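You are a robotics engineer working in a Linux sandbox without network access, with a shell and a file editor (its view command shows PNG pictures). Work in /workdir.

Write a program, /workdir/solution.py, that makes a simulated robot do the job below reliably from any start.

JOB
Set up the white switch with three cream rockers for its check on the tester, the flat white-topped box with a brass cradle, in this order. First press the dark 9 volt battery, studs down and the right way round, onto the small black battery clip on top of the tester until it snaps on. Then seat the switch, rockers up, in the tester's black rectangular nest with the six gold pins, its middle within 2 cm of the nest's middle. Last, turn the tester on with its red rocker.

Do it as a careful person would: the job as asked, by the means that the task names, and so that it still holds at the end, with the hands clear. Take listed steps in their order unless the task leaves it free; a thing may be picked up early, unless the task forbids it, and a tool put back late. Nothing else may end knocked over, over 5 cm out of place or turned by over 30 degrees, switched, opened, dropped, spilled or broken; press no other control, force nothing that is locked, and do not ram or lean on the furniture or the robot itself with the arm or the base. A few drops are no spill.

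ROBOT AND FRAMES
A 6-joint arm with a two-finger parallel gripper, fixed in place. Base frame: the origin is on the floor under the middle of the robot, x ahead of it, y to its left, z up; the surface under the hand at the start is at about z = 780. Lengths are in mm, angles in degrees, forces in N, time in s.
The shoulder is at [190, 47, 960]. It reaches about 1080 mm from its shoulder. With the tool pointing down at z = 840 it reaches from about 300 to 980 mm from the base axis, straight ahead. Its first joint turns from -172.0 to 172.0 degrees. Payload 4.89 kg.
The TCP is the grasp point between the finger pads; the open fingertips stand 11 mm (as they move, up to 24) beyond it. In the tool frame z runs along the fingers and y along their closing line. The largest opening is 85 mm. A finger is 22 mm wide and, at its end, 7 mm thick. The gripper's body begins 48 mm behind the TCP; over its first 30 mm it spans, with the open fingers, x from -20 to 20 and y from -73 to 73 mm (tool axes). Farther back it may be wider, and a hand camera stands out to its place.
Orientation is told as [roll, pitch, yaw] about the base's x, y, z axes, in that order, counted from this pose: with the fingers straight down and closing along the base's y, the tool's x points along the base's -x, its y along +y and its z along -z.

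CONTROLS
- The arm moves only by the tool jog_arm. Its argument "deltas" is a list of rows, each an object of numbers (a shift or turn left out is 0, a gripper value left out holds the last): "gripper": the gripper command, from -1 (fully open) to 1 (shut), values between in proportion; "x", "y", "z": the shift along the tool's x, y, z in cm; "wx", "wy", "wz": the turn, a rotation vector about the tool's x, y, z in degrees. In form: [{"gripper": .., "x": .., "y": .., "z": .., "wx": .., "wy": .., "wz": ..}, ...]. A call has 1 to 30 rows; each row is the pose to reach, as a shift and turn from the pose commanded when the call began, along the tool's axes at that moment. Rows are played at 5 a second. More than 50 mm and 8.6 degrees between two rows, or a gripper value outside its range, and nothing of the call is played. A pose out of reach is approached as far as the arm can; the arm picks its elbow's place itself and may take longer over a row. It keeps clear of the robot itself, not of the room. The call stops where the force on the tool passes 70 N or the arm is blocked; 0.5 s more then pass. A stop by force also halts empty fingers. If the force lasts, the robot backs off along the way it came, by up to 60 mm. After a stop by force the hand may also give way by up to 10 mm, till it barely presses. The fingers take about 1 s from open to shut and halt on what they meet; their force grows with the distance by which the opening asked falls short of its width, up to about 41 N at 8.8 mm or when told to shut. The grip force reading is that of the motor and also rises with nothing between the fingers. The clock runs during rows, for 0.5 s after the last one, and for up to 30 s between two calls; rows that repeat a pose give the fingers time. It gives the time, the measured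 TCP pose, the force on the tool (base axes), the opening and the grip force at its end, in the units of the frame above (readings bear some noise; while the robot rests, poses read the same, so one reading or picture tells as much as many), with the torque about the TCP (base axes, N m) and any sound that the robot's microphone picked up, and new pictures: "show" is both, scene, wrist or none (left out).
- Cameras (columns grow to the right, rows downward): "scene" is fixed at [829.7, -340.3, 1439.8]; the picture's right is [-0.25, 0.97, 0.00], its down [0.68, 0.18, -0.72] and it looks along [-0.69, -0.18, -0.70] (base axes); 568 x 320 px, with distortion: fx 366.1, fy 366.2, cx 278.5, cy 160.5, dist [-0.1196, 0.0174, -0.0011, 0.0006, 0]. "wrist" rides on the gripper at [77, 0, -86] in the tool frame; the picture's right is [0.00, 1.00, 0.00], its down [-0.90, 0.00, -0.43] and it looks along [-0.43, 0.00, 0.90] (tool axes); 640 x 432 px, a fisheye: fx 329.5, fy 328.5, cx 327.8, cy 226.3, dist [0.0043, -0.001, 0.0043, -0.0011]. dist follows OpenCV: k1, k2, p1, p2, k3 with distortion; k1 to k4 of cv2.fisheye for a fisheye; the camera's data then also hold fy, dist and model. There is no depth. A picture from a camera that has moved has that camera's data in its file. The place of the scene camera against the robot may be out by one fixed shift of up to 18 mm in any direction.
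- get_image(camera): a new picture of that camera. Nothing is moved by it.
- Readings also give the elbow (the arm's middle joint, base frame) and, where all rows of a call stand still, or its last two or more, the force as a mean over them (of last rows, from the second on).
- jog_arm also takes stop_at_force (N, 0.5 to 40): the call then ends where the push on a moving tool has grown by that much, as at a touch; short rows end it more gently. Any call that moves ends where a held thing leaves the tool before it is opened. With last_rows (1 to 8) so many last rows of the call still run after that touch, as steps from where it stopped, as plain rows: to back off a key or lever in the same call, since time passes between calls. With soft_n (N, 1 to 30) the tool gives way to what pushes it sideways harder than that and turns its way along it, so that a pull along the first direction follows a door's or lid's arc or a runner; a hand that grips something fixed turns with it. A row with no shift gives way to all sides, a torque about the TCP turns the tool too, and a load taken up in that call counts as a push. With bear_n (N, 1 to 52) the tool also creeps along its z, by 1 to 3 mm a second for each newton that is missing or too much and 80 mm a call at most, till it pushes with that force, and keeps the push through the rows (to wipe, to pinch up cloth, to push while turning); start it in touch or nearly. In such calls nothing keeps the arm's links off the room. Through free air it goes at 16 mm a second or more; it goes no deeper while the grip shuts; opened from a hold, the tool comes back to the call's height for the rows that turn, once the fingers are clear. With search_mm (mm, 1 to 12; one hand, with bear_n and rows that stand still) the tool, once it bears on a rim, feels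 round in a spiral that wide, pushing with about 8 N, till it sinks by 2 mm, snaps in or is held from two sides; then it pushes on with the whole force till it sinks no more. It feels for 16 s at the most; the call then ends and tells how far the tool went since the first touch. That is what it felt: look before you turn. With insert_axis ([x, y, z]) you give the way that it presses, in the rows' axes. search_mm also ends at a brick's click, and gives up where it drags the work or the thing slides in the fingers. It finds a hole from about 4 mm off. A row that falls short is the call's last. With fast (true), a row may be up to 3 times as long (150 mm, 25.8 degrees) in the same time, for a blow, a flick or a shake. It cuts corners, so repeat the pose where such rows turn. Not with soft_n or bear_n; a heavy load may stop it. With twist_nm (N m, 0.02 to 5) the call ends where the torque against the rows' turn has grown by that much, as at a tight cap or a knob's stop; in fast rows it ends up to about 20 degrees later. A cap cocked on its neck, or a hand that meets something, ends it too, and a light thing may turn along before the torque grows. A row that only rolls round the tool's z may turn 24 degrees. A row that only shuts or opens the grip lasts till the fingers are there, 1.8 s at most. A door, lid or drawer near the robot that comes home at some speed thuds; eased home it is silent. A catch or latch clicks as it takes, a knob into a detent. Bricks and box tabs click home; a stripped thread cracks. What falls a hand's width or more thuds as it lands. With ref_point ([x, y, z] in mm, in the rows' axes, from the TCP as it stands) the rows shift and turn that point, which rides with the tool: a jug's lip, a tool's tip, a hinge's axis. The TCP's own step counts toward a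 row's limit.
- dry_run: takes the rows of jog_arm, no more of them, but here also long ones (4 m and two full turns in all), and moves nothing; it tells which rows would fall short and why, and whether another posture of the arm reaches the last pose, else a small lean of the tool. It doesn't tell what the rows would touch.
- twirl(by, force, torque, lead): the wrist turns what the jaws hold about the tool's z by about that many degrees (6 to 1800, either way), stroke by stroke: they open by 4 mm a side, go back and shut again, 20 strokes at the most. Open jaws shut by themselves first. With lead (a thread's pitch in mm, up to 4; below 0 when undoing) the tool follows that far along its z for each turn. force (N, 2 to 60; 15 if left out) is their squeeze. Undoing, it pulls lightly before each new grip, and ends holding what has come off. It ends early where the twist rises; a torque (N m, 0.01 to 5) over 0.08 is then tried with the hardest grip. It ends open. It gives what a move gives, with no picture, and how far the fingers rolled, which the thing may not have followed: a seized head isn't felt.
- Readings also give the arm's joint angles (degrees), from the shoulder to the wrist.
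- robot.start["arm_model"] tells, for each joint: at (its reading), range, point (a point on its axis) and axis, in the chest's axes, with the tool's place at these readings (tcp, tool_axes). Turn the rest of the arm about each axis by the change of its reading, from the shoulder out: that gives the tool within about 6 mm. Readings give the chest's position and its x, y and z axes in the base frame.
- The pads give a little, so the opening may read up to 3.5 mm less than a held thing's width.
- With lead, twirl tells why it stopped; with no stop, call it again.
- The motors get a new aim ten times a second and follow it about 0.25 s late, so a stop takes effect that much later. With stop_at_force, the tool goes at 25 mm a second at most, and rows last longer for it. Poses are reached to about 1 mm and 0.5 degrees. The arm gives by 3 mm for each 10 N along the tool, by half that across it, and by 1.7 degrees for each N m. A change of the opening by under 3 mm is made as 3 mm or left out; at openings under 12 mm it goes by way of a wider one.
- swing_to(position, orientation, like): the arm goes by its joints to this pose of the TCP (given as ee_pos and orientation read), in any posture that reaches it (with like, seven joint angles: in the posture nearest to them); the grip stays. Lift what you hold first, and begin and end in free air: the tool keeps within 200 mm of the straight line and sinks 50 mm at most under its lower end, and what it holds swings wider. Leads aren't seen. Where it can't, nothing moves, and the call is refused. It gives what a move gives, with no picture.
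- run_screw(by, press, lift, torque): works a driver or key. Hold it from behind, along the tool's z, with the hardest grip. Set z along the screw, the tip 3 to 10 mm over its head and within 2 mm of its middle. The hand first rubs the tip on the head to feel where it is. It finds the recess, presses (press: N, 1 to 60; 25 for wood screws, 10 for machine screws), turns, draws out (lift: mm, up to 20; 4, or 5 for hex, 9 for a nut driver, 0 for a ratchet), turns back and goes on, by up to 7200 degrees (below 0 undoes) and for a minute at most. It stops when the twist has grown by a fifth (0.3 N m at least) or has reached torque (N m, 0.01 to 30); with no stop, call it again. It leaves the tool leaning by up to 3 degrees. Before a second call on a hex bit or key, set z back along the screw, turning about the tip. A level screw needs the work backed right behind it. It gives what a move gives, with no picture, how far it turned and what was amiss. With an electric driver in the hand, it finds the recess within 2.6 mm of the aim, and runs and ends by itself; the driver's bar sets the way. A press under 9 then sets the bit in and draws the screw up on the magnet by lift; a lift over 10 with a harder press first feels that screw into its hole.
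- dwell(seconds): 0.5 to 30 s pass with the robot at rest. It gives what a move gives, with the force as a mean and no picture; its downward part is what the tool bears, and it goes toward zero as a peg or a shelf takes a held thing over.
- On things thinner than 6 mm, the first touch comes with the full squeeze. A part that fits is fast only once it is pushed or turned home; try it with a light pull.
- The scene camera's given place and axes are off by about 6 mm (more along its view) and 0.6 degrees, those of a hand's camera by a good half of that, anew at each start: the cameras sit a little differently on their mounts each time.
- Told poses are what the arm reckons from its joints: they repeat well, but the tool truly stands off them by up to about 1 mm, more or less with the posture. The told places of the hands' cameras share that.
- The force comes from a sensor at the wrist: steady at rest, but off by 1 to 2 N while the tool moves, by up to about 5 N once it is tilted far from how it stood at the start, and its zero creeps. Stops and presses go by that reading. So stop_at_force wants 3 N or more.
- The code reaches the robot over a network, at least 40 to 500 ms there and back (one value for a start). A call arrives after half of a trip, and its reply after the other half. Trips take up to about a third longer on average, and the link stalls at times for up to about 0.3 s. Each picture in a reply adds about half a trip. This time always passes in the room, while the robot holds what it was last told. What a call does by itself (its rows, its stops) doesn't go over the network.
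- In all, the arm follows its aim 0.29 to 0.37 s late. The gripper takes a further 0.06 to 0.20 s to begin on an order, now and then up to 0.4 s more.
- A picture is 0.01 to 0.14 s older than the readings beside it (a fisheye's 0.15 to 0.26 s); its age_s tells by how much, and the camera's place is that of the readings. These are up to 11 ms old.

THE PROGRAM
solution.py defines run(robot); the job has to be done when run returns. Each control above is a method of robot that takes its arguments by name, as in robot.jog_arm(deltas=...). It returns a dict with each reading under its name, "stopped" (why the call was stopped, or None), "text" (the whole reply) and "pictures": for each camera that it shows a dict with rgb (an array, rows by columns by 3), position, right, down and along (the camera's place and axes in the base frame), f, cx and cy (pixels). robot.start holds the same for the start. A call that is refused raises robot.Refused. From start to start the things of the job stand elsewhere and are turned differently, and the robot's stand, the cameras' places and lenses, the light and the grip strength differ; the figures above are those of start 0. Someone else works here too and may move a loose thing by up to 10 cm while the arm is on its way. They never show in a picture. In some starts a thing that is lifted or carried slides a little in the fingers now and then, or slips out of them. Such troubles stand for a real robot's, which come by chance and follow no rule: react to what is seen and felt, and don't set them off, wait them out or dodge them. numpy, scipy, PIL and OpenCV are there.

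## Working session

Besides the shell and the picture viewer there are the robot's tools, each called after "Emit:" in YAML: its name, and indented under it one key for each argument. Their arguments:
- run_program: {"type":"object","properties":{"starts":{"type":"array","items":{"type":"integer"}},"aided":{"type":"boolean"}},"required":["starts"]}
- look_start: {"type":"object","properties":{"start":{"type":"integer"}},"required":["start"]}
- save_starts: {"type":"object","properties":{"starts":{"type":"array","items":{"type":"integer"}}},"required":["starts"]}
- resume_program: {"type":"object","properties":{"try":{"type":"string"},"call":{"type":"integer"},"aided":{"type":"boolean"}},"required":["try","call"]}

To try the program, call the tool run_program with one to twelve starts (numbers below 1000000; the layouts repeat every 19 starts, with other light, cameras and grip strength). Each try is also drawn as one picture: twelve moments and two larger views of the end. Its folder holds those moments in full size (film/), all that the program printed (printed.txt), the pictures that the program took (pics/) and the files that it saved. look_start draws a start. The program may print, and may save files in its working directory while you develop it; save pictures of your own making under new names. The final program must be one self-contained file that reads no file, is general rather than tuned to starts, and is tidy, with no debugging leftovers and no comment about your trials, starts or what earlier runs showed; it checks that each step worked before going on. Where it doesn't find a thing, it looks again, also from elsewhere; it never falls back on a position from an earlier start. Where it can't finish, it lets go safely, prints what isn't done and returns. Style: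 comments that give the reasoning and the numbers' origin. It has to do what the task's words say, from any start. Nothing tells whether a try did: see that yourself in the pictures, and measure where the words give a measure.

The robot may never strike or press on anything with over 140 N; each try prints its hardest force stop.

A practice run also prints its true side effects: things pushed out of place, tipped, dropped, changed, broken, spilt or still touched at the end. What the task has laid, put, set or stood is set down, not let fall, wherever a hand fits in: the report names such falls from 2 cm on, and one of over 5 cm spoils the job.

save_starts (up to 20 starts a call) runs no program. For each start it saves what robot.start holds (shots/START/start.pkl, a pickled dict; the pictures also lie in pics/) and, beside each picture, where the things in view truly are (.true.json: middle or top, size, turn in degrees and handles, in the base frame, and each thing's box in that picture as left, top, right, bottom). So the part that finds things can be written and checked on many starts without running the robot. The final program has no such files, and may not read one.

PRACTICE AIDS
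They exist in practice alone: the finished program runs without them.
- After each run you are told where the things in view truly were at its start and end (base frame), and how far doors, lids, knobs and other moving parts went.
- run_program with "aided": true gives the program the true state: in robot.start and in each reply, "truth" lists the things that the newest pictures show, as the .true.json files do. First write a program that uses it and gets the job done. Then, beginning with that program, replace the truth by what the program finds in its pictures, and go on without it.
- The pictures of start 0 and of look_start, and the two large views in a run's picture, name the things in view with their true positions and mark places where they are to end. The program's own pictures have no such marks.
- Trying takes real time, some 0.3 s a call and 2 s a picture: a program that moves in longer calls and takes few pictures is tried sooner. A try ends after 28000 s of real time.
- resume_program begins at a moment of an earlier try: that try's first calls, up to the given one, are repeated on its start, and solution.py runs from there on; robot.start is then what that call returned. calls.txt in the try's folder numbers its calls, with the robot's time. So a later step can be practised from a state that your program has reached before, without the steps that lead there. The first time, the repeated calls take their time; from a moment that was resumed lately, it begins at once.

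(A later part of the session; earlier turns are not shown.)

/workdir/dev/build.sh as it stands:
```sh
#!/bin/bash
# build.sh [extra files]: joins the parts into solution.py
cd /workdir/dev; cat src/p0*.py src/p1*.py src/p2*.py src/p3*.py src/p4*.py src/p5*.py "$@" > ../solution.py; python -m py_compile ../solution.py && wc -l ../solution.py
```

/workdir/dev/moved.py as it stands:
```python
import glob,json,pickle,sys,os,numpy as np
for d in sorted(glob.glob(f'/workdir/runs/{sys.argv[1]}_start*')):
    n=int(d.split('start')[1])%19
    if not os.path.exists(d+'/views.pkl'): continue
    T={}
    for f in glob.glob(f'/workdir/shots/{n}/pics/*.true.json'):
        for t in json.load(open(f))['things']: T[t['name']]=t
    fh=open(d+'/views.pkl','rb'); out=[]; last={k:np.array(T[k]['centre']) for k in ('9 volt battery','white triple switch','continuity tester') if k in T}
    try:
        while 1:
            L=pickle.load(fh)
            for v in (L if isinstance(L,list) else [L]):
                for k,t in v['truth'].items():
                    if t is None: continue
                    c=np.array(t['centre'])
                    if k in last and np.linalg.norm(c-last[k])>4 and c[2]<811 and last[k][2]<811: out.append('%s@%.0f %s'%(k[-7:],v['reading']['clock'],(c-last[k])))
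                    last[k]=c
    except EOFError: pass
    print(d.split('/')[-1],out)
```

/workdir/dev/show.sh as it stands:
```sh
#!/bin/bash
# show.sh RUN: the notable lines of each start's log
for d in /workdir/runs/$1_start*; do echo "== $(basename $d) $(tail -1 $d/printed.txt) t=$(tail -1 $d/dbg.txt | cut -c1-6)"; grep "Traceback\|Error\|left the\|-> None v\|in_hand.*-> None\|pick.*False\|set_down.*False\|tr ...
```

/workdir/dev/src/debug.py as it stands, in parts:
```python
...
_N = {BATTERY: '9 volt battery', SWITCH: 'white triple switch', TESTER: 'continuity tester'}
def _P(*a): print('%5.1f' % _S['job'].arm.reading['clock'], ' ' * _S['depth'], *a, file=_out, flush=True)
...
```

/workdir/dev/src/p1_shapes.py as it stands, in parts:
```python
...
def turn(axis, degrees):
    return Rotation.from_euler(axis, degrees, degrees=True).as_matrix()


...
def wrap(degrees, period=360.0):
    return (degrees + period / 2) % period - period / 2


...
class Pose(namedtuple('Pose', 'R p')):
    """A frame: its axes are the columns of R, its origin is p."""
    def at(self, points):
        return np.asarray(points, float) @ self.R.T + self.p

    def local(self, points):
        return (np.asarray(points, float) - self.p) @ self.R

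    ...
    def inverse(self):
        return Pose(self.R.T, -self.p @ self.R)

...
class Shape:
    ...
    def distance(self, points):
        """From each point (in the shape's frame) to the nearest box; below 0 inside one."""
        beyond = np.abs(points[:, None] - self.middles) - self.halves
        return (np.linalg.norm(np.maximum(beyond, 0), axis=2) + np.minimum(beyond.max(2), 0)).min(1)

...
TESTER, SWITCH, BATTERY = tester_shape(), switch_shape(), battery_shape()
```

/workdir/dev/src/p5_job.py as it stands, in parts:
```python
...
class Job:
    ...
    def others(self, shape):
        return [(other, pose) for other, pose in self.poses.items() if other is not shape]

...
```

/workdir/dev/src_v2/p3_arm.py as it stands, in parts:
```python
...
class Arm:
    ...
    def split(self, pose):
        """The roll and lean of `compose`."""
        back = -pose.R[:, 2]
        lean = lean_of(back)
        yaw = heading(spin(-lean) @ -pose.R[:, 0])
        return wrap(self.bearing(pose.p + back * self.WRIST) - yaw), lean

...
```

```bash
cd /workdir/dev; cat > e4.py <<'E'


_rng = np.random.default_rng(int(_time.time()))
def _jolt(job, shape):
    pose = job.poses[shape]
    for _ in range(100):
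        new = Pose(turn('z', _rng.uniform(-30, 30)) @ pose.R, pose.p + turn('z', _rng.uniform(0, 360)) @ X * _rng.uniform(20, 100))
        loose = [(s, p) for s, p in job.poses.items() if s is not shape and (s is TESTER or p.p[2] < 820)]
        if all(s.distance(p.local(new.at(shape.samples))).min() > 25 for s, p in loose): break
    change = new @ pose.inverse()
    if shape is TESTER:
        for s, p in job.others(TESTER):
            if p.p[2] > 820: job.poses[s] = change @ p
    job.poses[shape] = new
    _P('INJECT shift', _N[shape], new.p - pose.p, round(wrap(new.yaw - pose.yaw)))
_count = {'battery': 0, 'switch': 0}
_om = Job.move
def _move(self, thing, seats):
    _count[thing.name] += 1
    if _count[thing.name] == 1: _jolt(self, thing.shape)
    if _count[thing.name] == 2: _jolt(self, TESTER)
    return _om(self, thing, seats)
Job.move = _move
for _n in ('feel_top', 'switch_on'):
    def _w(self, _o=getattr(Job, _n)):
        _jolt(self, TESTER); return _o(self)
    setattr(Job, _n, _w)
E
./build.sh src/debug.py e4.py
```

```text
1516 ../solution.py
```

Emit:
run_program:
  starts: [19,21,24,27]
  aided: true

```text
start 19: the program ran to its end; ended at 282 s after 132 calls; force stops 0; side effects: none; picture: runs/020_start19/film.png
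truly, at the start (base frame, mm): continuity tester middle [385.0, -480.0, 810.0], turned -140.0 degrees; white triple switch middle [322.0, -699.0, 792.0], turned 177.0 degrees; tester nest top [443.0, -440.0, 816.0], turned -140.0 degrees; tester power switch middle [290.0, -498.0, 819.0], turned to -7.0 degrees (shut -7.0, open 7.0); 9 volt battery middle [200.0, -530.0, 803.0], turned 180.0 degrees; short red wire middle [-66.0, -645.0, 782.0], turned 154.0 degrees; clear-handled screwdriver middle [145.0, -784.0, 788.0], turned -73.0 degrees; white switch third rocker middle [323.0, -680.0, 804.0], turned to 7.0 degrees (shut -7.0, open 7.0); single-stripped white lead middle [187.0, -765.0, 782.0], turned 102.0 degrees; white switch second rocker middle [322.0, -699.0, 804.0], turned to 7.0 degrees (shut -7.0, open 7.0); orange combination pliers middle [-95.0, -713.0, 789.0], turned -69.0 degrees; white switch first rocker middle [321.0, -718.0, 804.0], turned to -7.0 degrees (shut -7.0, open 7.0); pliers handle middle [-125.0, -703.0, 789.0], turned to 0.0 degrees (shut 0.0, open 30.0); single-stripped blue lead middle [170.0, -812.0, 782.0], turned 89.0 degrees; copper snippet middle [10.0, -813.0, 781.0], turned 163.0 degrees; half-stripped blue wire middle [139.0, -846.0, 782.0], turned 94.0 degrees
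truly, at the end (base frame, mm): continuity tester middle [387.0, -480.0, 810.0], turned -140.0 degrees; white triple switch middle [446.0, -442.0, 828.0], turned -140.0 degrees; tester nest top [445.0, -441.0, 816.0], turned -140.0 degrees; tester power switch middle [292.0, -497.0, 819.0], turned to 7.0 degrees (shut -7.0, open 7.0); white switch second rocker middle [446.0, -442.0, 840.0], turned to 7.0 degrees (shut -7.0, open 7.0); white switch third rocker middle [433.0, -427.0, 840.0], turned to 7.0 degrees (shut -7.0, open 7.0); white switch first rocker middle [458.0, -456.0, 840.0], turned to -7.0 degrees (shut -7.0, open 7.0); 9 volt battery middle [346.0, -567.0, 841.0], turned -140.0 degrees; earth terminal screw middle [506.0, -728.0, 809.0], turned to 0.0 degrees (shut 0.0, open 540.0); live terminal screw middle [498.0, -740.0, 809.0], turned to 0.0 degrees (shut 0.0, open 540.0); neutral terminal screw middle [516.0, -738.0, 809.0], turned to 0.0 degrees (shut 0.0, open 540.0); cream surface socket middle [508.0, -749.0, 800.0], turned -174.0 degrees; lamp terminal screw middle [509.0, -763.0, 809.0], turned to 0.0 degrees (shut 0.0, open 540.0); feed terminal screw middle [519.0, -762.0, 809.0], turned to 0.0 degrees (shut 0.0, open 540.0); single-stripped white lead middle [187.0, -765.0, 782.0], turned 102.0 degrees; clear-handled screwdriver middle [145.0, -784.0, 788.0], turned -73.0 degrees
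truly, parts that move: tester power switch turns from -7 (shut) to 7 (open) degrees: -7 at the start, -7 to 7 on the way, 7 at the end; white switch third rocker turns from -7 (shut) to 7 (open) degrees: 7 at the start, 7 to 7 on the way, 7 at the end; white switch second rocker turns from -7 (shut) to 7 (open) degrees: 7 at the start, 7 to 7 on the way, 7 at the end; white switch first rocker turns from -7 (shut) to 7 (open) degrees: -7 at the start, -7 to -7 on the way, -7 at the end; pliers handle turns from 0 (shut) to 30 (open) degrees: 0 at the start, 0 to 0 on the way, 0 at the end; sprung contact pin slides from 0 (shut) to 2 (open) mm: -0 at the start, -0 to -0 on the way, -0 at the end; earth terminal screw turns from 0 (shut) to 540 (open) degrees: 0 at the start, 0 to 0 on the way, 0 at the end; live terminal screw turns from 0 (shut) to 540 (open) degrees: 0 at the start, 0 to 0 on the way, 0 at the end
Done: find the tester
Done: snap the battery onto the clip
Done: seat the switch in the nest
Done: turn the tester on

start 21: the program ran to its end; ended at 339 s after 199 calls; force stops 0; side effects: none; picture: runs/020_start21/film.png
truly, at the start (base frame, mm): continuity tester middle [598.0, -529.0, 810.0], turned -24.0 degrees; white triple switch middle [333.0, -751.0, 792.0], turned 177.0 degrees; tester nest top [537.0, -493.0, 816.0], turned -24.0 degrees; tester power switch middle [655.0, -607.0, 819.0], turned to -7.0 degrees (shut -7.0, open 7.0); 9 volt battery middle [250.0, -480.0, 803.0], turned 180.0 degrees; clear-handled screwdriver middle [195.0, -734.0, 788.0], turned -73.0 degrees; single-stripped white lead middle [237.0, -715.0, 782.0], turned 102.0 degrees; short red wire middle [-16.0, -595.0, 782.0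], turned 154.0 degrees; white switch third rocker middle [334.0, -732.0, 804.0], turned to 7.0 degrees (shut -7.0, open 7.0); single-stripped blue lead middle [220.0, -762.0, 782.0], turned 89.0 degrees; blue insulation offcut middle [52.0, -701.0, 782.0], turned 46.0 degrees; copper snippet middle [52.0, -708.0, 781.0], turned -146.0 degrees; copper snippet middle [64.0, -722.0, 781.0], turned 41.0 degrees; white switch second rocker middle [333.0, -751.0, 804.0], turned to 7.0 degrees (shut -7.0, open 7.0); orange combination pliers middle [-45.0, -663.0, 789.0], turned -69.0 degrees; red insulation offcut middle [101.0, -756.0, 782.0], turned 52.0 degrees
truly, at the end (base frame, mm): continuity tester middle [598.0, -529.0, 810.0], turned -24.0 degrees; white triple switch middle [538.0, -493.0, 828.0], turned 156.0 degrees; tester nest top [537.0, -493.0, 816.0], turned -24.0 degrees; tester power switch middle [656.0, -606.0, 819.0], turned to 7.0 degrees (shut -7.0, open 7.0); white switch second rocker middle [538.0, -493.0, 840.0], turned to 7.0 degrees (shut -7.0, open 7.0); white switch first rocker middle [530.0, -511.0, 840.0], turned to -7.0 degrees (shut -7.0, open 7.0); white switch third rocker middle [546.0, -475.0, 840.0], turned to 7.0 degrees (shut -7.0, open 7.0); 9 volt battery middle [694.0, -527.0, 841.0], turned -24.0 degrees; cream surface socket middle [558.0, -699.0, 800.0], turned -174.0 degrees; tall blue housing middle [885.0, -615.0, 812.0], turned 166.0 degrees; white triple socket middle [598.0, -863.0, 800.0], turned 173.0 degrees
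truly, parts that move: tester power switch turns from -7 (shut) to 7 (open) degrees: -7 at the start, -7 to 7 on the way, 7 at the end; white switch third rocker turns from -7 (shut) to 7 (open) degrees: 7 at the start, 7 to 7 on the way, 7 at the end; white switch second rocker turns from -7 (shut) to 7 (open) degrees: 7 at the start, 7 to 7 on the way, 7 at the end; white switch first rocker turns from -7 (shut) to 7 (open) degrees: -7 at the start, -7 to -7 on the way, -7 at the end; earth terminal screw turns from 0 (shut) to 540 (open) degrees: 0 at the start, 0 to 0 on the way, 0 at the end; neutral terminal screw turns from 0 (shut) to 540 (open) degrees: 0 at the start, 0 to 0 on the way, 0 at the end; live terminal screw turns from 0 (shut) to 540 (open) degrees: 0 at the start, 0 to 0 on the way, 0 at the end; feed terminal screw turns from 0 (shut) to 540 (open) degrees: 0 at the start, 0 to 0 on the way, 0 at the end
Done: find the tester
Done: snap the battery onto the clip
Done: seat the switch in the nest
Done: turn the tester on

start 24: the program ran to its end; ended at 329 s after 158 calls; force stops 0; side effects: none; picture: runs/020_start24/film.png
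truly, at the start (base frame, mm): continuity tester middle [355.0, -557.0, 810.0], turned 111.0 degrees; white triple switch middle [298.0, -788.0, 792.0], turned 177.0 degrees; tester nest top [373.0, -625.0, 816.0], turned 111.0 degrees; tester power switch middle [370.0, -462.0, 819.0], turned to -7.0 degrees (shut -7.0, open 7.0); 9 volt battery middle [200.0, -530.0, 803.0], turned 180.0 degrees
truly, at the end (base frame, mm): continuity tester middle [355.0, -558.0, 810.0], turned 111.0 degrees; white triple switch middle [373.0, -626.0, 828.0], turned -68.0 degrees; tester nest top [374.0, -626.0, 816.0], turned 111.0 degrees; tester power switch middle [369.0, -463.0, 819.0], turned to 7.0 degrees (shut -7.0, open 7.0); white switch second rocker middle [373.0, -626.0, 840.0], turned to 7.0 degrees (shut -7.0, open 7.0); white switch first rocker middle [391.0, -619.0, 840.0], turned to -7.0 degrees (shut -7.0, open 7.0); white switch third rocker middle [355.0, -633.0, 840.0], turned to 7.0 degrees (shut -7.0, open 7.0); 9 volt battery middle [286.0, -492.0, 841.0], turned 111.0 degrees; cream surface socket middle [508.0, -749.0, 800.0], turned -174.0 degrees; single-stripped white lead middle [187.0, -765.0, 782.0], turned 102.0 degrees; clear-handled screwdriver middle [145.0, -784.0, 788.0], turned -73.0 degrees; single-stripped blue lead middle [170.0, -812.0, 782.0], turned 89.0 degrees; short green wire middle [312.0, -904.0, 811.0], turned 176.0 degrees; short green wire middle [299.0, -900.0, 806.0], turned 173.0 degrees; short green wire middle [289.0, -893.0, 799.0], turned -179.0 degrees; hooked white wire middle [224.0, -861.0, 782.0], turned 29.0 degrees
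truly, parts that move: tester power switch turns from -7 (shut) to 7 (open) degrees: -7 at the start, -7 to 7 on the way, 7 at the end; white switch third rocker turns from -7 (shut) to 7 (open) degrees: 7 at the start, 7 to 7 on the way, 7 at the end; white switch second rocker turns from -7 (shut) to 7 (open) degrees: 7 at the start, 7 to 7 on the way, 7 at the end; white switch first rocker turns from -7 (shut) to 7 (open) degrees: -7 at the start, -7 to -7 on the way, -7 at the end; sprung contact pin slides from 0 (shut) to 2 (open) mm: -0 at the start, -0 to -0 on the way, -0 at the end; earth terminal screw turns from 0 (shut) to 540 (open) degrees: 0 at the start, 0 to 0 on the way, 0 at the end; pliers handle turns from 0 (shut) to 30 (open) degrees: 0 at the start, 0 to 0 on the way, 0 at the end
Done: find the tester
Done: snap the battery onto the clip
Done: seat the switch in the nest
Done: turn the tester on

start 27: the program ran to its end; ended at 376 s after 206 calls; force stops 0; side effects: none; picture: runs/020_start27/film.png
truly, at the start (base frame, mm): continuity tester middle [436.0, -534.0, 810.0], turned 172.0 degrees; white triple switch middle [45.0, -740.0, 792.0], turned 177.0 degrees; tester nest top [504.0, -551.0, 816.0], turned 172.0 degrees; tester power switch middle [360.0, -475.0, 819.0], turned to -7.0 degrees (shut -7.0, open 7.0); 9 volt battery middle [200.0, -580.0, 803.0], turned 180.0 degrees; white switch third rocker middle [46.0, -721.0, 804.0], turned to 7.0 degrees (shut -7.0, open 7.0); white switch second rocker middle [45.0, -740.0, 804.0], turned to 7.0 degrees (shut -7.0, open 7.0); short red wire middle [-66.0, -695.0, 782.0], turned 154.0 degrees; white switch first rocker middle [44.0, -759.0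, 804.0], turned to -7.0 degrees (shut -7.0, open 7.0); orange combination pliers middle [-95.0, -763.0, 789.0], turned -69.0 degrees; clear-handled screwdriver middle [145.0, -834.0, 788.0], turned -73.0 degrees; pliers handle middle [-125.0, -753.0, 789.0], turned to 0.0 degrees (shut 0.0, open 30.0)
truly, at the end (base frame, mm): continuity tester middle [436.0, -533.0, 810.0], turned 172.0 degrees; white triple switch middle [504.0, -551.0, 828.0], turned -9.0 degrees; tester nest top [504.0, -551.0, 816.0], turned 172.0 degrees; tester power switch middle [360.0, -475.0, 819.0], turned to 7.0 degrees (shut -7.0, open 7.0); white switch second rocker middle [504.0, -551.0, 840.0], turned to 7.0 degrees (shut -7.0, open 7.0); white switch first rocker middle [507.0, -532.0, 840.0], turned to -7.0 degrees (shut -7.0, open 7.0); white switch third rocker middle [501.0, -570.0, 840.0], turned to 7.0 degrees (shut -7.0, open 7.0); 9 volt battery middle [338.0, -564.0, 842.0], turned -140.0 degrees; cream surface socket middle [508.0, -799.0, 800.0], turned -174.0 degrees; single-stripped white lead middle [187.0, -815.0, 782.0], turned 102.0 degrees
truly, parts that move: tester power switch turns from -7 (shut) to 7 (open) degrees: -7 at the start, -7 to 7 on the way, 7 at the end; white switch third rocker turns from -7 (shut) to 7 (open) degrees: 7 at the start, 7 to 7 on the way, 7 at the end; white switch second rocker turns from -7 (shut) to 7 (open) degrees: 7 at the start, 7 to 7 on the way, 7 at the end; white switch first rocker turns from -7 (shut) to 7 (open) degrees: -7 at the start, -7 to -7 on the way, -7 at the end; pliers handle turns from 0 (shut) to 30 (open) degrees: 0 at the start, 0 to 0 on the way, 0 at the end; earth terminal screw turns from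 0 (shut) to 540 (open) degrees: 0 at the start, 0 to 0 on the way, 0 at the end; live terminal screw turns from 0 (shut) to 540 (open) degrees: 0 at the start, 0 to 0 on the way, 0 at the end; neutral terminal screw turns from 0 (shut) to 540 (open) degrees: 0 at the start, 0 to 0 on the way, 0 at the end
Done: find the tester
Done: snap the battery onto the clip
Done: seat the switch in the nest
Trouble: the READY lamp stays dark
Trouble: the READY lamp stays dark
Not done: turn the tester on
```

```bash
cd /workdir/dev; ./show.sh 020 170; python moved.py 020
```

```text
== 020_start19 Done: turn the tester on t=278.6 
 22.8 INJECT shift continuity tester [-16.5 -13.9 0. ] -5
 27.7 touch [ 355.9 -557.9 816. ] -143.85 -> False [1.6s]
 99.8 INJECT shift 9 volt battery [-18.9 75.7 0. ] -18
104.5 pick battery grip26.0 -> False w84.8 f0.0 
117.6 INJECT shift continuity tester [ 59.7 -66.4 0. ] -4
175.1 INJECT shift white triple switch [-76.7 7.6 0. ] -24
180.0 pick switch grip58.0 -> False w85.3 f0.1 
205.6 INJECT shift continuity tester [59.8 12.8 0. ] 17
254.5 INJECT shift continuity tester [-61.8 -34.9 0. ] 22
258.1 touch [ 238.3 -574.7 821. ] -28.11 -> False 
264.6 touch [ 278.4 -507.5 821. ] -49.70 -> False 
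268.7 lamp_is_lit -> False 
== 020_start21 Done: turn the tester on t=335.6 
 22.7 INJECT shift continuity tester [-96.6 19.2 0. ] -3
 26.6 touch [ 564.4 -494. 816. ] -27.86 -> False [1.6s]
 77.2 INJECT shift 9 volt battery [63.4 44.2 0. ] 20
 82.3 pick battery grip26.0 -> False w85.1 f0.0 
 90.5 INJECT shift continuity tester [33.2 11. 0. ] 14
152.4 jog {} [694.7, -527.7, 891.0] F [0.7, 0.3, 1.2] w 0.0 stopped in row 1: the held thing left the tool
153.5 jog {} [694.8, -527.7, 891.0] F [0.64, 0.35, 0.3] w 0.0 stopped in row 4: the held thing left the tool
256.9 INJECT shift white triple switch [45. 22.1 0. ] -17
261.3 pick switch grip58.0 -> False w85.1 f0.0 
271.9 INJECT shift continuity tester [-13.8 33.3 0. ] 11
317.7 INJECT shift continuity tester [ 17.1 -15.7 0. ] -27
321.2 touch [ 634.4 -649.3 821. ] 38.10 -> False 
325.3 lamp_is_lit -> False 
== 020_start24 Done: turn the tester on t=324.9 
 25.2 INJECT shift continuity tester [-96.6 19.2 0. ] -3
 33.1 touch [ 202.1 -505.3 816. ] 107.68 -> False 
108.3 INJECT shift 9 volt battery [-13.8 33.3 0. ] 11
117.7 pick battery grip26.0 -> False w85.2 f0.1 
133.4 INJECT shift continuity tester [ 17.1 -15.7 0. ] -27
241.1 INJECT shift white triple switch [-79.5 -39.6 0. ] -3
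246.0 pick switch grip58.0 -> False w85.2 f0.2 
257.3 INJECT shift continuity tester [29.7 35.2 0. ] 12
305.5 INJECT shift continuity tester [-51.2 -27.2 0. ] -4
309.2 touch [ 323.6 -481.5 821. ] 196.96 -> False 
313.6 lamp_is_lit -> False 
== 020_start27 Not done: turn the tester on t=373.0 
 25.3 INJECT shift continuity tester [-16.5 -13.9 0. ] -5
 28.9 touch [ 363.4 -580.1 816. ] 167.79 -> False [1.7s]
 87.1 INJECT shift 9 volt battery [-18.9 75.7 0. ] -18
 93.7 pick battery grip26.0 -> False w85.2 f0.1 
108.0 INJECT shift continuity tester [-32.1 -74.9 0. ] -19
147.3 sits_in battery <[87.1 41.2 28. ] y0.0 t0.0> 1.80 4 -> False 
200.0 INJECT shift white triple switch [ 59.7 -66.4 0. ] -4
204.3 pick switch grip58.0 -> False w85.2 f0.1 
215.4 INJECT shift continuity tester [-76.7 7.6 0. ] -24
270.0 INJECT shift continuity tester [-29.9 -88.4 0. ] 5
273.0 touch [ 313.1 -569.9 821. ] 267.97 -> False 
277.5 lamp_is_lit -> False 
288.2 lamp_is_lit -> False 
291.0 lamp_is_lit -> False 
293.8 lamp_is_lit -> False 
293.8 Traceback (most recent call last):
296.8 INJECT shift continuity tester [59.8 12.8 0. ] 17
299.0 touch [ 396.5 -486.2 821. ] -80.32 -> False 
303.1 lamp_is_lit -> False 
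326.5 lamp_is_lit -> False 
349.8 lamp_is_lit -> False 
373.0 lamp_is_lit -> False 
373.0 Traceback (most recent call last):
020_start19 []
020_start21 []
020_start24 []
020_start27 []
```

```bash
cd /workdir/runs; awk '$1>=100 && $1<=200' 020_start27/dbg.txt | grep -v "pattern" | cut -c1-230; echo; awk '$1>=135 && $1<=250' 020_start21/dbg.txt | grep -v "pattern\|track_t\|inspect\|in_hand" | cut -c1-200
```

```text
108.0      judge [0.71, 0.3, 0.19, 0.38, 0.34, 0.13, 0.69] <[ 200.7 -578.9  804.7] y0.2 t0.0>
108.0   inspect battery [ 181.9 -503.3  804.7] <[ 181.9 -503.3  804.7] y-18.5 t0.0> -> <[ 200.7 -578.9  804.7] y0.2 t0.0> v13 [8.1s]
108.0  find battery -> None <[ 200.7 -578.9  804.7] y0.2 t0.0>TRUE [200.0, -580.0, 803.0] y180.0 t0 [780.0, 827.0] [8.1s]
108.0  INJECT shift continuity tester [-32.1 -74.9   0. ] -19
108.0   plan battery -> Plan(w26.0 tcp[ 0.   0.  17.4] a[ 0.  0. -1.] goal<[ 307.3 -607.1  844. ] y-26.3 t0.0> h871)  
119.7   pick battery grip26.0 -> True w26.0 f27.7 
123.4   carry <[ 307.3 -607.1  844. ] y-26.3 t0.0> 871.00 -> True  
123.4    in_hand  view16 -> <[-1.2 -0.6 17.7] y90.0 t180.0> moved <[-0.6 -1.  -0.7] y-0.0 t0.0> world <[ 307.7 -606.9  869.6] y-26.0 t0.2> TRUE [308.0, -607.0, 869.0] y154.0 t1 [845.0, 892.0] 
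123.4    track_tester view16 -> True <[ 435.9 -531.6  816. ] y172.8 t0.0> [1.7s]
128.6    in_hand  view17 -> <[-0.3  0.3 17.5] y90.0 t180.0> moved <[ 0.3 -0.1 -0.5] y0.0 t0.0> world <[ 344.8 -561.   924.5] y-7.5 t0.1> TRUE [345.0, -562.0, 923.0] y173.0 t0 [900.0, 947.0] 
128.6    track_tester view17 -> True <[ 436.4 -531.8  816. ] y172.7 t0.0> 
133.3    in_hand  view18 -> <[-0.5 -0.7 17.2] y90.0 t180.0> moved <[-0.7 -0.4 -0.2] y0.0 t0.0> world <[ 344.3 -561.2  854.1] y-7.0 t0.0> TRUE [345.0, -562.0, 853.0] y173.0 t0 [829.0, 876.0] 
133.3    track_tester view18 -> True <[ 437.2 -531.8  816. ] y172.7 t0.0> 
139.3        jog {'stop_at_force': 4} [347.3, -560.3, 862.0] F [0.2, 0.1, 0.7] w 26.0  stopped in row 7: the force on the tool changed by as much a 
139.3    land <[ 346.4 -561.1  861.2] y82.7 t180.0> 0 -> 0.76  
139.3   set_down battery <[ 307.3 -607.1  844. ] y-26.3 t0.0> -> True  [2.2s]
142.1  move battery -> True  [2.6s]
143.6    track_tester view19 -> True <[ 436.6 -531.9  816. ] y172.7 t0.0> 
147.3      judge [0.96] <[ 347.8 -561.   843.5] y-7.0 t0.0>
147.3   inspect battery [ 345.6 -561.5  844. ] <[ 345.6 -561.5  844. ] y-7.3 t0.0> -> <[ 347.8 -561.   843.5] y-7.0 t0.0> v20 
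147.3  find battery -> None <[ 347.8 -561.   843.5] y-7.0 t0.0>TRUE [347.0, -561.0, 843.0] y173.0 t0 [820.0, 867.0] 
147.3  sits_in battery <[87.1 41.2 28. ] y0.0 t0.0> 1.80 4 -> False  
147.3   plan battery -> Plan(w26.0 tcp[ 0.   0.  17.4] a[ 0.  0. -1.] goal<[ 345.  -561.7  844. ] y-7.3 t0.0> h871)  
157.9   pick battery grip26.0 -> True w26.0 f27.4 
160.7   carry <[ 345.  -561.7  844. ] y-7.3 t0.0> 871.00 -> True  
160.7    in_hand  view23 -> <[ 0.1  0.  18.1] y90.0 t180.0> moved <[ 0.   0.2 -0.2] y0.0 t0.0> world <[ 345.1 -562.   871.2] y-7.1 t0.2> TRUE [345.0, -562.0, 871.0] y173.0 t1 [847.0, 894.0] 
160.7    track_tester view23 -> True <[ 437.  -532.1  816. ] y172.7 t0.0> 
163.1    in_hand  view24 -> <[ 0.1 -0.3 17.9] y90.0 t180.0> moved <[-0.3  0.2  0. ] y0.0 t0.0> world <[ 344.6 -561.7  854.5] y-7.5 t0.4> TRUE [345.0, -562.0, 854.0] y172.0 t1 [831.0, 878.0] 
163.1    track_tester view24 -> True <[ 437.1 -532.   816. ] y172.7 t0.0> 
169.2        jog {'stop_at_force': 4} [345.2, -562.1, 860.8] F [0.2, -0.5, 1.3] w 26.0  stopped in row 8: the force on the tool changed by as much a 
169.2    land <[ 345.7 -561.9  861.9] y82.7 t180.0> 0 -> -1.07  
169.2   set_down battery <[ 345.  -561.7  844. ] y-7.3 t0.0> -> True  
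171.9  move battery -> True  
173.5    track_tester view25 -> True <[ 437.  -531.8  816. ] y172.9 t0.0> 
176.9      judge [0.92] <[ 345.6 -561.8  843. ] y-8.0 t0.0>
176.9   inspect battery [ 345.5 -561.8  844. ] <[ 345.5 -561.8  844. ] y-7.3 t0.0> -> <[ 345.6 -561.8  843. ] y-8.0 t0.0> v26 
176.9  find battery -> None <[ 345.6 -561.8  843. ] y-8.0 t0.0>TRUE [345.0, -562.0, 843.0] y172.0 t0 [819.0, 866.0] 
176.9  sits_in battery <[87.1 41.2 28. ] y0.0 t0.0> 1.80 4 -> True  
178.9    track_tester view27 -> True <[ 435.1 -531.4  816. ] y172.8 t0.0> 
182.8       jog {'stop_at_force': 4} [344.0, -561.5, 889.7] F [0.0, 0.1, 2.0] w 0.0  stopped in row 7: the force on the tool changed by as much a 
182.8   touch [ 345.6 -561.8  864.8] 172.88 -> True  
184.8      jog {'bear_n': 5} [343.9, -561.7, 889.6] F [-0.19, 0.09, 4.92] w 0.0   
186.7      jog {'bear_n': 10} [344.0, -561.8, 889.5] F [-0.76, 0.11, 8.82] w 0.0   
188.7      jog {'bear_n': 17} [344.1, -562.0, 889.4] F [-1.26, 1.08, 15.46] w 0.0   
190.7      jog {'bear_n': 25} [343.8, -561.8, 888.5] F [-2.34, 3.99, 23.6] w 0.0 HEARD snap  
192.7      jog {'bear_n': 5} [343.7, -561.8, 888.6] F [-0.36, 0.72, 7.87] w 0.0   
193.8  press_battery 839.70 -> on  
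200.0      judge [0.9, 0.88] <[  45.7 -739.5  803.5] y-2.6 t0.0>
200.0   inspect switch [  45.7 -739.9  803.5] <[  45.7 -739.9  803.5] y-2.7 t0.0> -> <[  45.7 -739.5  803.5] y-2.6 t0.0> v29 
200.0  find switch -> None <[  45.7 -739.5  803.5] y-2.6 t0.0>TRUE [45.0, -740.0, 792.0] y177.0 t0 [780.0, 805.0] 
200.0  INJECT shift white triple switch [ 59.7 -66.4   0. ] -4
200.0   plan switch -> Plan(w58.0 tcp[  0.  -26.    2.6] a[ 0.  0. -1.] goal<[ 503.6 -548.1  839.5] y-7.2 t0.0> h878)  

137.1       jog {'stop_at_force': 4} [694.3, -528.1, 891.0] F [0.7, -0.3, 1.4] w 0.0  stopped in row 7: the force on the tool changed by as much a 
137.1   touch [ 694.5 -527.4  865.5] -24.66 -> True  
139.0      jog {'bear_n': 5} [694.2, -528.2, 890.9] F [-0.05, 0.23, 4.61] w 0.0   
140.1  press_battery 840.50 -> wrong  
140.1   plan battery -> Plan(w26.0 tcp[ 0.   0.  17.4] a[ 0.  0. -1.] goal<[ 694.6 -527.8  844. ] y155.0 t0.0> h871)  
149.8   pick battery grip26.0 -> True w25.9 f28.6 
152.4       jog {} [694.7, -527.7, 891.0] F [0.7, 0.3, 1.2] w 0.0  stopped in row 1: the held thing left the tool; the commande 
152.4   carry <[ 694.6 -527.8  844. ] y155.0 t0.0> 871.00 -> False  
153.5       jog {} [694.8, -527.7, 891.0] F [0.64, 0.35, 0.3] w 0.0  stopped in row 4: the held thing left the tool; the commande 
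153.5   put_down -> None  
153.5  move battery -> False  
159.5      judge [0.77] <[ 694.5 -527.9  843.9] y-23.8 t0.5>
159.5  find battery -> None <[ 694.5 -527.9  843.9] y-23.8 t0.5>TRUE [695.0, -528.0, 843.0] y157.0 t0 [820.0, 867.0] 
159.5   plan battery -> Plan(w26.0 tcp[ 0.   0.  17.4] a[ 0.  0. -1.] goal<[ 694.4 -527.1  844. ] y-24.6 t0.0> h871)  
169.7   pick battery grip26.0 -> True w25.9 f28.5 
172.2   carry <[ 694.4 -527.1  844. ] y-24.6 t0.0> 871.00 -> True  
180.4        jog {'stop_at_force': 4} [694.3, -527.1, 860.9] F [0.8, -0.5, 0.8] w 25.9  stopped in row 9: the force on the tool changed by as much a 
180.4    land <[ 694.2 -527.5  861.1] y65.3 t180.0> 0 -> -0.20  
180.4   set_down battery <[ 694.4 -527.1  844. ] y-24.6 t0.0> -> True  
183.3  move battery -> True  
188.1      judge [0.31] None
188.1    tumbled battery [ 694.9 -527.3  844. ] -> (<[ 693.4 -530.3  840.9] y-28.9 t13.4>,<[ 696.2 -523.9  857. ] y-116.3 t13.5>,<[ 690.3 -524.5  853.4] y-31.3 t2.6>)  [5.6s]
188.1      judge [0.18, 0.36, 0.81, 0.83, 0.41, 0.69, 0.35, 0.37] <[ 694.9 -526.6  843.9] y154.2 t0.4>
188.1  find battery -> None <[ 694.9 -526.6  843.9] y154.2 t0.4>TRUE [695.0, -526.0, 843.0] y155.0 t0 [820.0, 867.0] [7.4s]
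188.1  sits_in battery <[87.1 41.2 28. ] y0.0 t0.0> 1.80 4 -> True  
200.3       jog {'stop_at_force': 4} [694.8, -527.0, 890.9] F [0.4, -0.1, -0.1] w 0.0  stopped in row 7: the force on the tool changed by as much a 
200.3   touch [ 695.  -526.5  865.7] -24.33 -> True  
202.2      jog {'bear_n': 5} [694.8, -527.1, 890.8] F [-0.4, 0.86, 4.68] w 0.0   
203.3  press_battery 840.50 -> wrong  
203.3   plan battery -> Plan(w26.0 tcp[ 0.   0.  17.4] a[ 0.  0. -1.] goal<[ 694.2 -526.6  844. ] y-24.7 t0.0> h871)  
213.1   pick battery grip26.0 -> True w26.2 f29.1 
220.8   carry <[ 694.2 -526.6  844. ] y-24.7 t0.0> 871.00 -> True  
228.9        jog {'stop_at_force': 4} [694.9, -526.4, 862.0] F [0.2, -0.1, 1.0] w 25.9  stopped in row 8: the force on the tool changed by as much a 
228.9    land <[ 694.6 -526.2  861.8] y-114.4 t180.0> 0 -> 0.17  
228.9   set_down battery <[ 694.2 -526.6  844. ] y-24.7 t0.0> -> True  
231.5  move battery -> True  
236.3      judge [0.78] <[ 694.7 -526.8  843.1] y-24.9 t0.0>
236.3  find battery -> None <[ 694.7 -526.8  843.1] y-24.9 t0.0>TRUE [695.0, -526.0, 843.0] y-24.0 t0 [819.0, 866.0] 
236.3  sits_in battery <[87.1 41.2 28. ] y0.0 t0.0> 1.80 4 -> True  
241.6       jog {'stop_at_force': 4} [695.3, -527.0, 890.2] F [-0.8, 0.6, 1.8] w 0.0  stopped in row 7: the force on the tool changed by as much a 
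241.6   touch [ 694.7 -526.8  864.9] -24.48 -> True  
243.5      jog {'bear_n': 5} [695.4, -527.1, 890.1] F [-0.71, 0.71, 4.13] w 0.0   
245.5      jog {'bear_n': 10} [695.4, -527.2, 890.0] F [-1.21, 1.17, 8.9] w 0.0   
247.4      jog {'bear_n': 17} [694.9, -526.8, 889.1] F [-2.73, 2.87, 15.55] w 0.0 HEARD snap  
249.3      jog {'bear_n': 5} [694.9, -526.9, 889.1] F [-1.33, 1.69, 6.7] w 0.0   
```

```bash
cd /workdir/runs; python - <<'E'
import glob,re
for f in sorted(glob.glob('01[3458]_*/dbg.txt')+glob.glob('02*/dbg.txt')):
    out=[];seq=[]
    for l in open(f):
        if ' touch ' in l: seq=[]
        m=re.search(r"bear_n': (\d+)} \[\S+ \S+ (\S+)\]",l)
        if m: seq.append((int(m.group(1)),float(m.group(2))))
        m=re.search(r'press_battery (\S+) -> (\w+)',l)
        if m and seq: out.append('%s %.1f'%(m.group(2),seq[0][1]-float(m.group(1)))+(' @%dN %.1f'%(max(seq)[0],seq[-1][1]-float(m.group(1))) if len(seq)>1 else ''))
    print(f.split('/')[0],' | '.join(out))
E
awk '$1>=215 && $1<=300' 020_start27/dbg.txt | grep -v "pattern\|File\|\^" | cut -c1-230
```

```text
013_start1 wrong 50.4 | on 49.8 @25N 48.7
014_start0 on 49.8 @17N 48.6
014_start11 on 50.1 @17N 48.6
014_start2 wrong 50.6 | on 49.8 @17N 48.7
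014_start5 on 50.0 @17N 48.7
014_start8 on 50.1 @25N 48.9
014_start9 
015_start10 on 50.0 @17N 49.0
015_start12 on 50.0 @25N 48.7
015_start13 on 50.1 @17N 49.2
015_start3 wrong 50.6 | on 49.9 @17N 48.9
015_start4 wrong 50.5 | on 49.6 @25N 48.8
015_start6 on 50.1 @17N 48.8
015_start7 wrong 50.4 | on 49.7 @25N 48.6
015_start9 wrong 50.8 | on 49.8 @25N 48.7
018_start1 wrong 51.0 | on 50.2 @25N 48.9
018_start14 on 50.0 @17N 48.9
018_start15 wrong 50.5 | on 50.0 @25N 48.7
018_start16 wrong 50.6 | on 49.8 @17N 48.8
018_start17 on 50.0 @10N 48.9
018_start18 wrong 50.5 | on 50.0 @17N 48.7
020_start19 on 49.8 @17N 48.7
020_start21 wrong 50.4 | wrong 50.3 | on 49.6 @17N 48.6
020_start24 wrong 50.6 | on 49.8 @25N 48.6
020_start27 on 49.9 @25N 48.9
215.4      judge [0.67, 0.47, 0.51, 0.35, 0.32, 0.32, 0.63] <[  45.  -738.9  803.5] y-2.6 t0.0>
215.4   inspect switch [ 105.4 -805.9  803.5] <[ 105.4 -805.9  803.5] y-6.8 t0.0> -> <[  45.  -738.9  803.5] y-2.6 t0.0> v32 [6.5s]
215.4  find switch -> None <[  45.  -738.9  803.5] y-2.6 t0.0>TRUE [45.0, -740.0, 792.0] y177.0 t0 [780.0, 805.0] [6.5s]
215.4  INJECT shift continuity tester [-76.7   7.6   0. ] -24
215.4   plan switch -> Plan(w58.0 tcp[ 0.  26.   2.6] a[ 0.  0. -1.] goal<[ 414.3 -566.8  839.5] y149.0 t0.0> h878)  
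230.1   pick switch grip58.0 -> True w58.4 f28.0 
236.7       jog {} [400.4, -587.9, 881.4] F [-0.2, 0.1, 0.6] w 58.4 HEARD pop  
237.8   carry <[ 414.3 -566.8  839.5] y149.0 t0.0> 878.50 -> True  
237.8    in_hand  view35 -> <[-26.7   0.    2.5] y90.0 t179.6> moved <[ 0.  -0.5 -0.3] y0.0 t0.4> world <[ 414.1 -566.4  877.6] y149.0 t0.6> TRUE [415.0, -566.0, 867.0] y-33.0 t0 [854.0, 879.0] 
237.8    track_tester view35 -> True <[ 435.  -533.9  816. ] y172.8 t0.0> [1.6s]
243.5    in_hand  view36 -> <[-26.6   0.    2.1] y90.0 t179.9> moved <[ 0.  -0.4  0.1] y0.0 t0.1> world <[ 503.6 -550.4  906.4] y172.7 t0.1> TRUE [504.0, -550.0, 895.0] y-9.0 t0 [882.0, 908.0] 
243.5    track_tester view36 -> True <[ 434.9 -535.1  816. ] y172.7 t0.0> 
247.7    in_hand  view37 -> <[-26.6   0.    2.2] y90.0 t179.8> moved <[ 0.  -0.4 -0. ] y0.0 t0.2> world <[ 503.1 -551.8  858.7] y172.7 t0.1> TRUE [504.0, -551.0, 847.0] y-9.0 t0 [834.0, 860.0] 
247.7    track_tester view37 -> True <[ 434.8 -535.4  816. ] y172.7 t0.0> 
252.9        jog {'stop_at_force': 4} [500.2, -578.2, 848.4] F [-0.3, 0.3, 0.2] w 58.0  stopped in row 4: the force on the tool changed by as much a 
259.7        jog {'bear_n': 6, 'search_mm': 3} [499.9, -577.6, 842.1] F [0.98, 0.36, 5.29] w 58.0  stopped in row 3: it sank and bears again, or is held from t 
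259.7    land <[ 499.9 -578.5  841.8] y-97.3 t179.8> 2 -> 0.30  
259.7   set_down switch <[ 414.3 -566.8  839.5] y149.0 t0.0> -> True  [4.2s]
262.6  move switch -> True  [5.0s]
265.9    track_tester view38 -> True <[ 434.7 -533.8  816. ] y172.6 t0.0> 
270.0      judge [0.79] <[ 504.3 -549.9  839.1] y171.6 t0.0>
270.0   inspect switch [ 503.2 -552.2  839.5] <[ 503.2 -552.2  839.5] y172.7 t0.0> -> <[ 504.3 -549.9  839.1] y171.6 t0.0> v39 
270.0  find switch -> None <[ 504.3 -549.9  839.1] y171.6 t0.0>TRUE [504.0, -551.0, 828.0] y-9.0 t0 [816.0, 841.0] 
270.0  sits_in switch <[-70.    8.   23.5] y0.0 t0.0> 4 4 -> True  
270.0  INJECT shift continuity tester [-29.9 -88.4   0. ] 5
273.0    track_tester view40 -> True <[ 435.4 -530.3  816. ] y172.8 t0.0> 
273.0   touch [ 313.1 -569.9  821. ] 267.97 -> False  
277.5    track_tester view41 -> True <[ 436.9 -531.3  816. ] y172.7 t0.0> 
277.5   lamp_is_lit -> False  
279.4    track_tester view42 -> True <[ 437.6 -531.2  816. ] y172.8 t0.0> 
285.2       jog {'stop_at_force': 4} [351.1, -470.8, 844.9] F [-0.5, -0.2, 2.2] w 0.0 HEARD click stopped in row 8: the force on the tool changed by as much a 
285.2   touch [ 350.4 -470.8  821. ] 262.70 -> True  
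288.2    track_tester view43 -> True <[ 437.1 -531.5  816. ] y172.7 t0.0> 
288.2   lamp_is_lit -> False  
291.0    track_tester view44 -> True <[ 437.1 -531.6  816. ] y172.7 t0.0> 
291.0   lamp_is_lit -> False  
293.8    track_tester view45 -> True <[ 437.1 -531.5  816. ] y172.7 t0.0> 
293.8   lamp_is_lit -> False  
293.8  Traceback (most recent call last):
293.8  put_down -> None  
296.8  INJECT shift continuity tester [59.8 12.8  0. ] 17
299.0    track_tester view47 -> True <[ 437.3 -531.4  816. ] y172.8 t0.0> 
299.0   touch [ 396.5 -486.2  821. ] -80.32 -> False  
```

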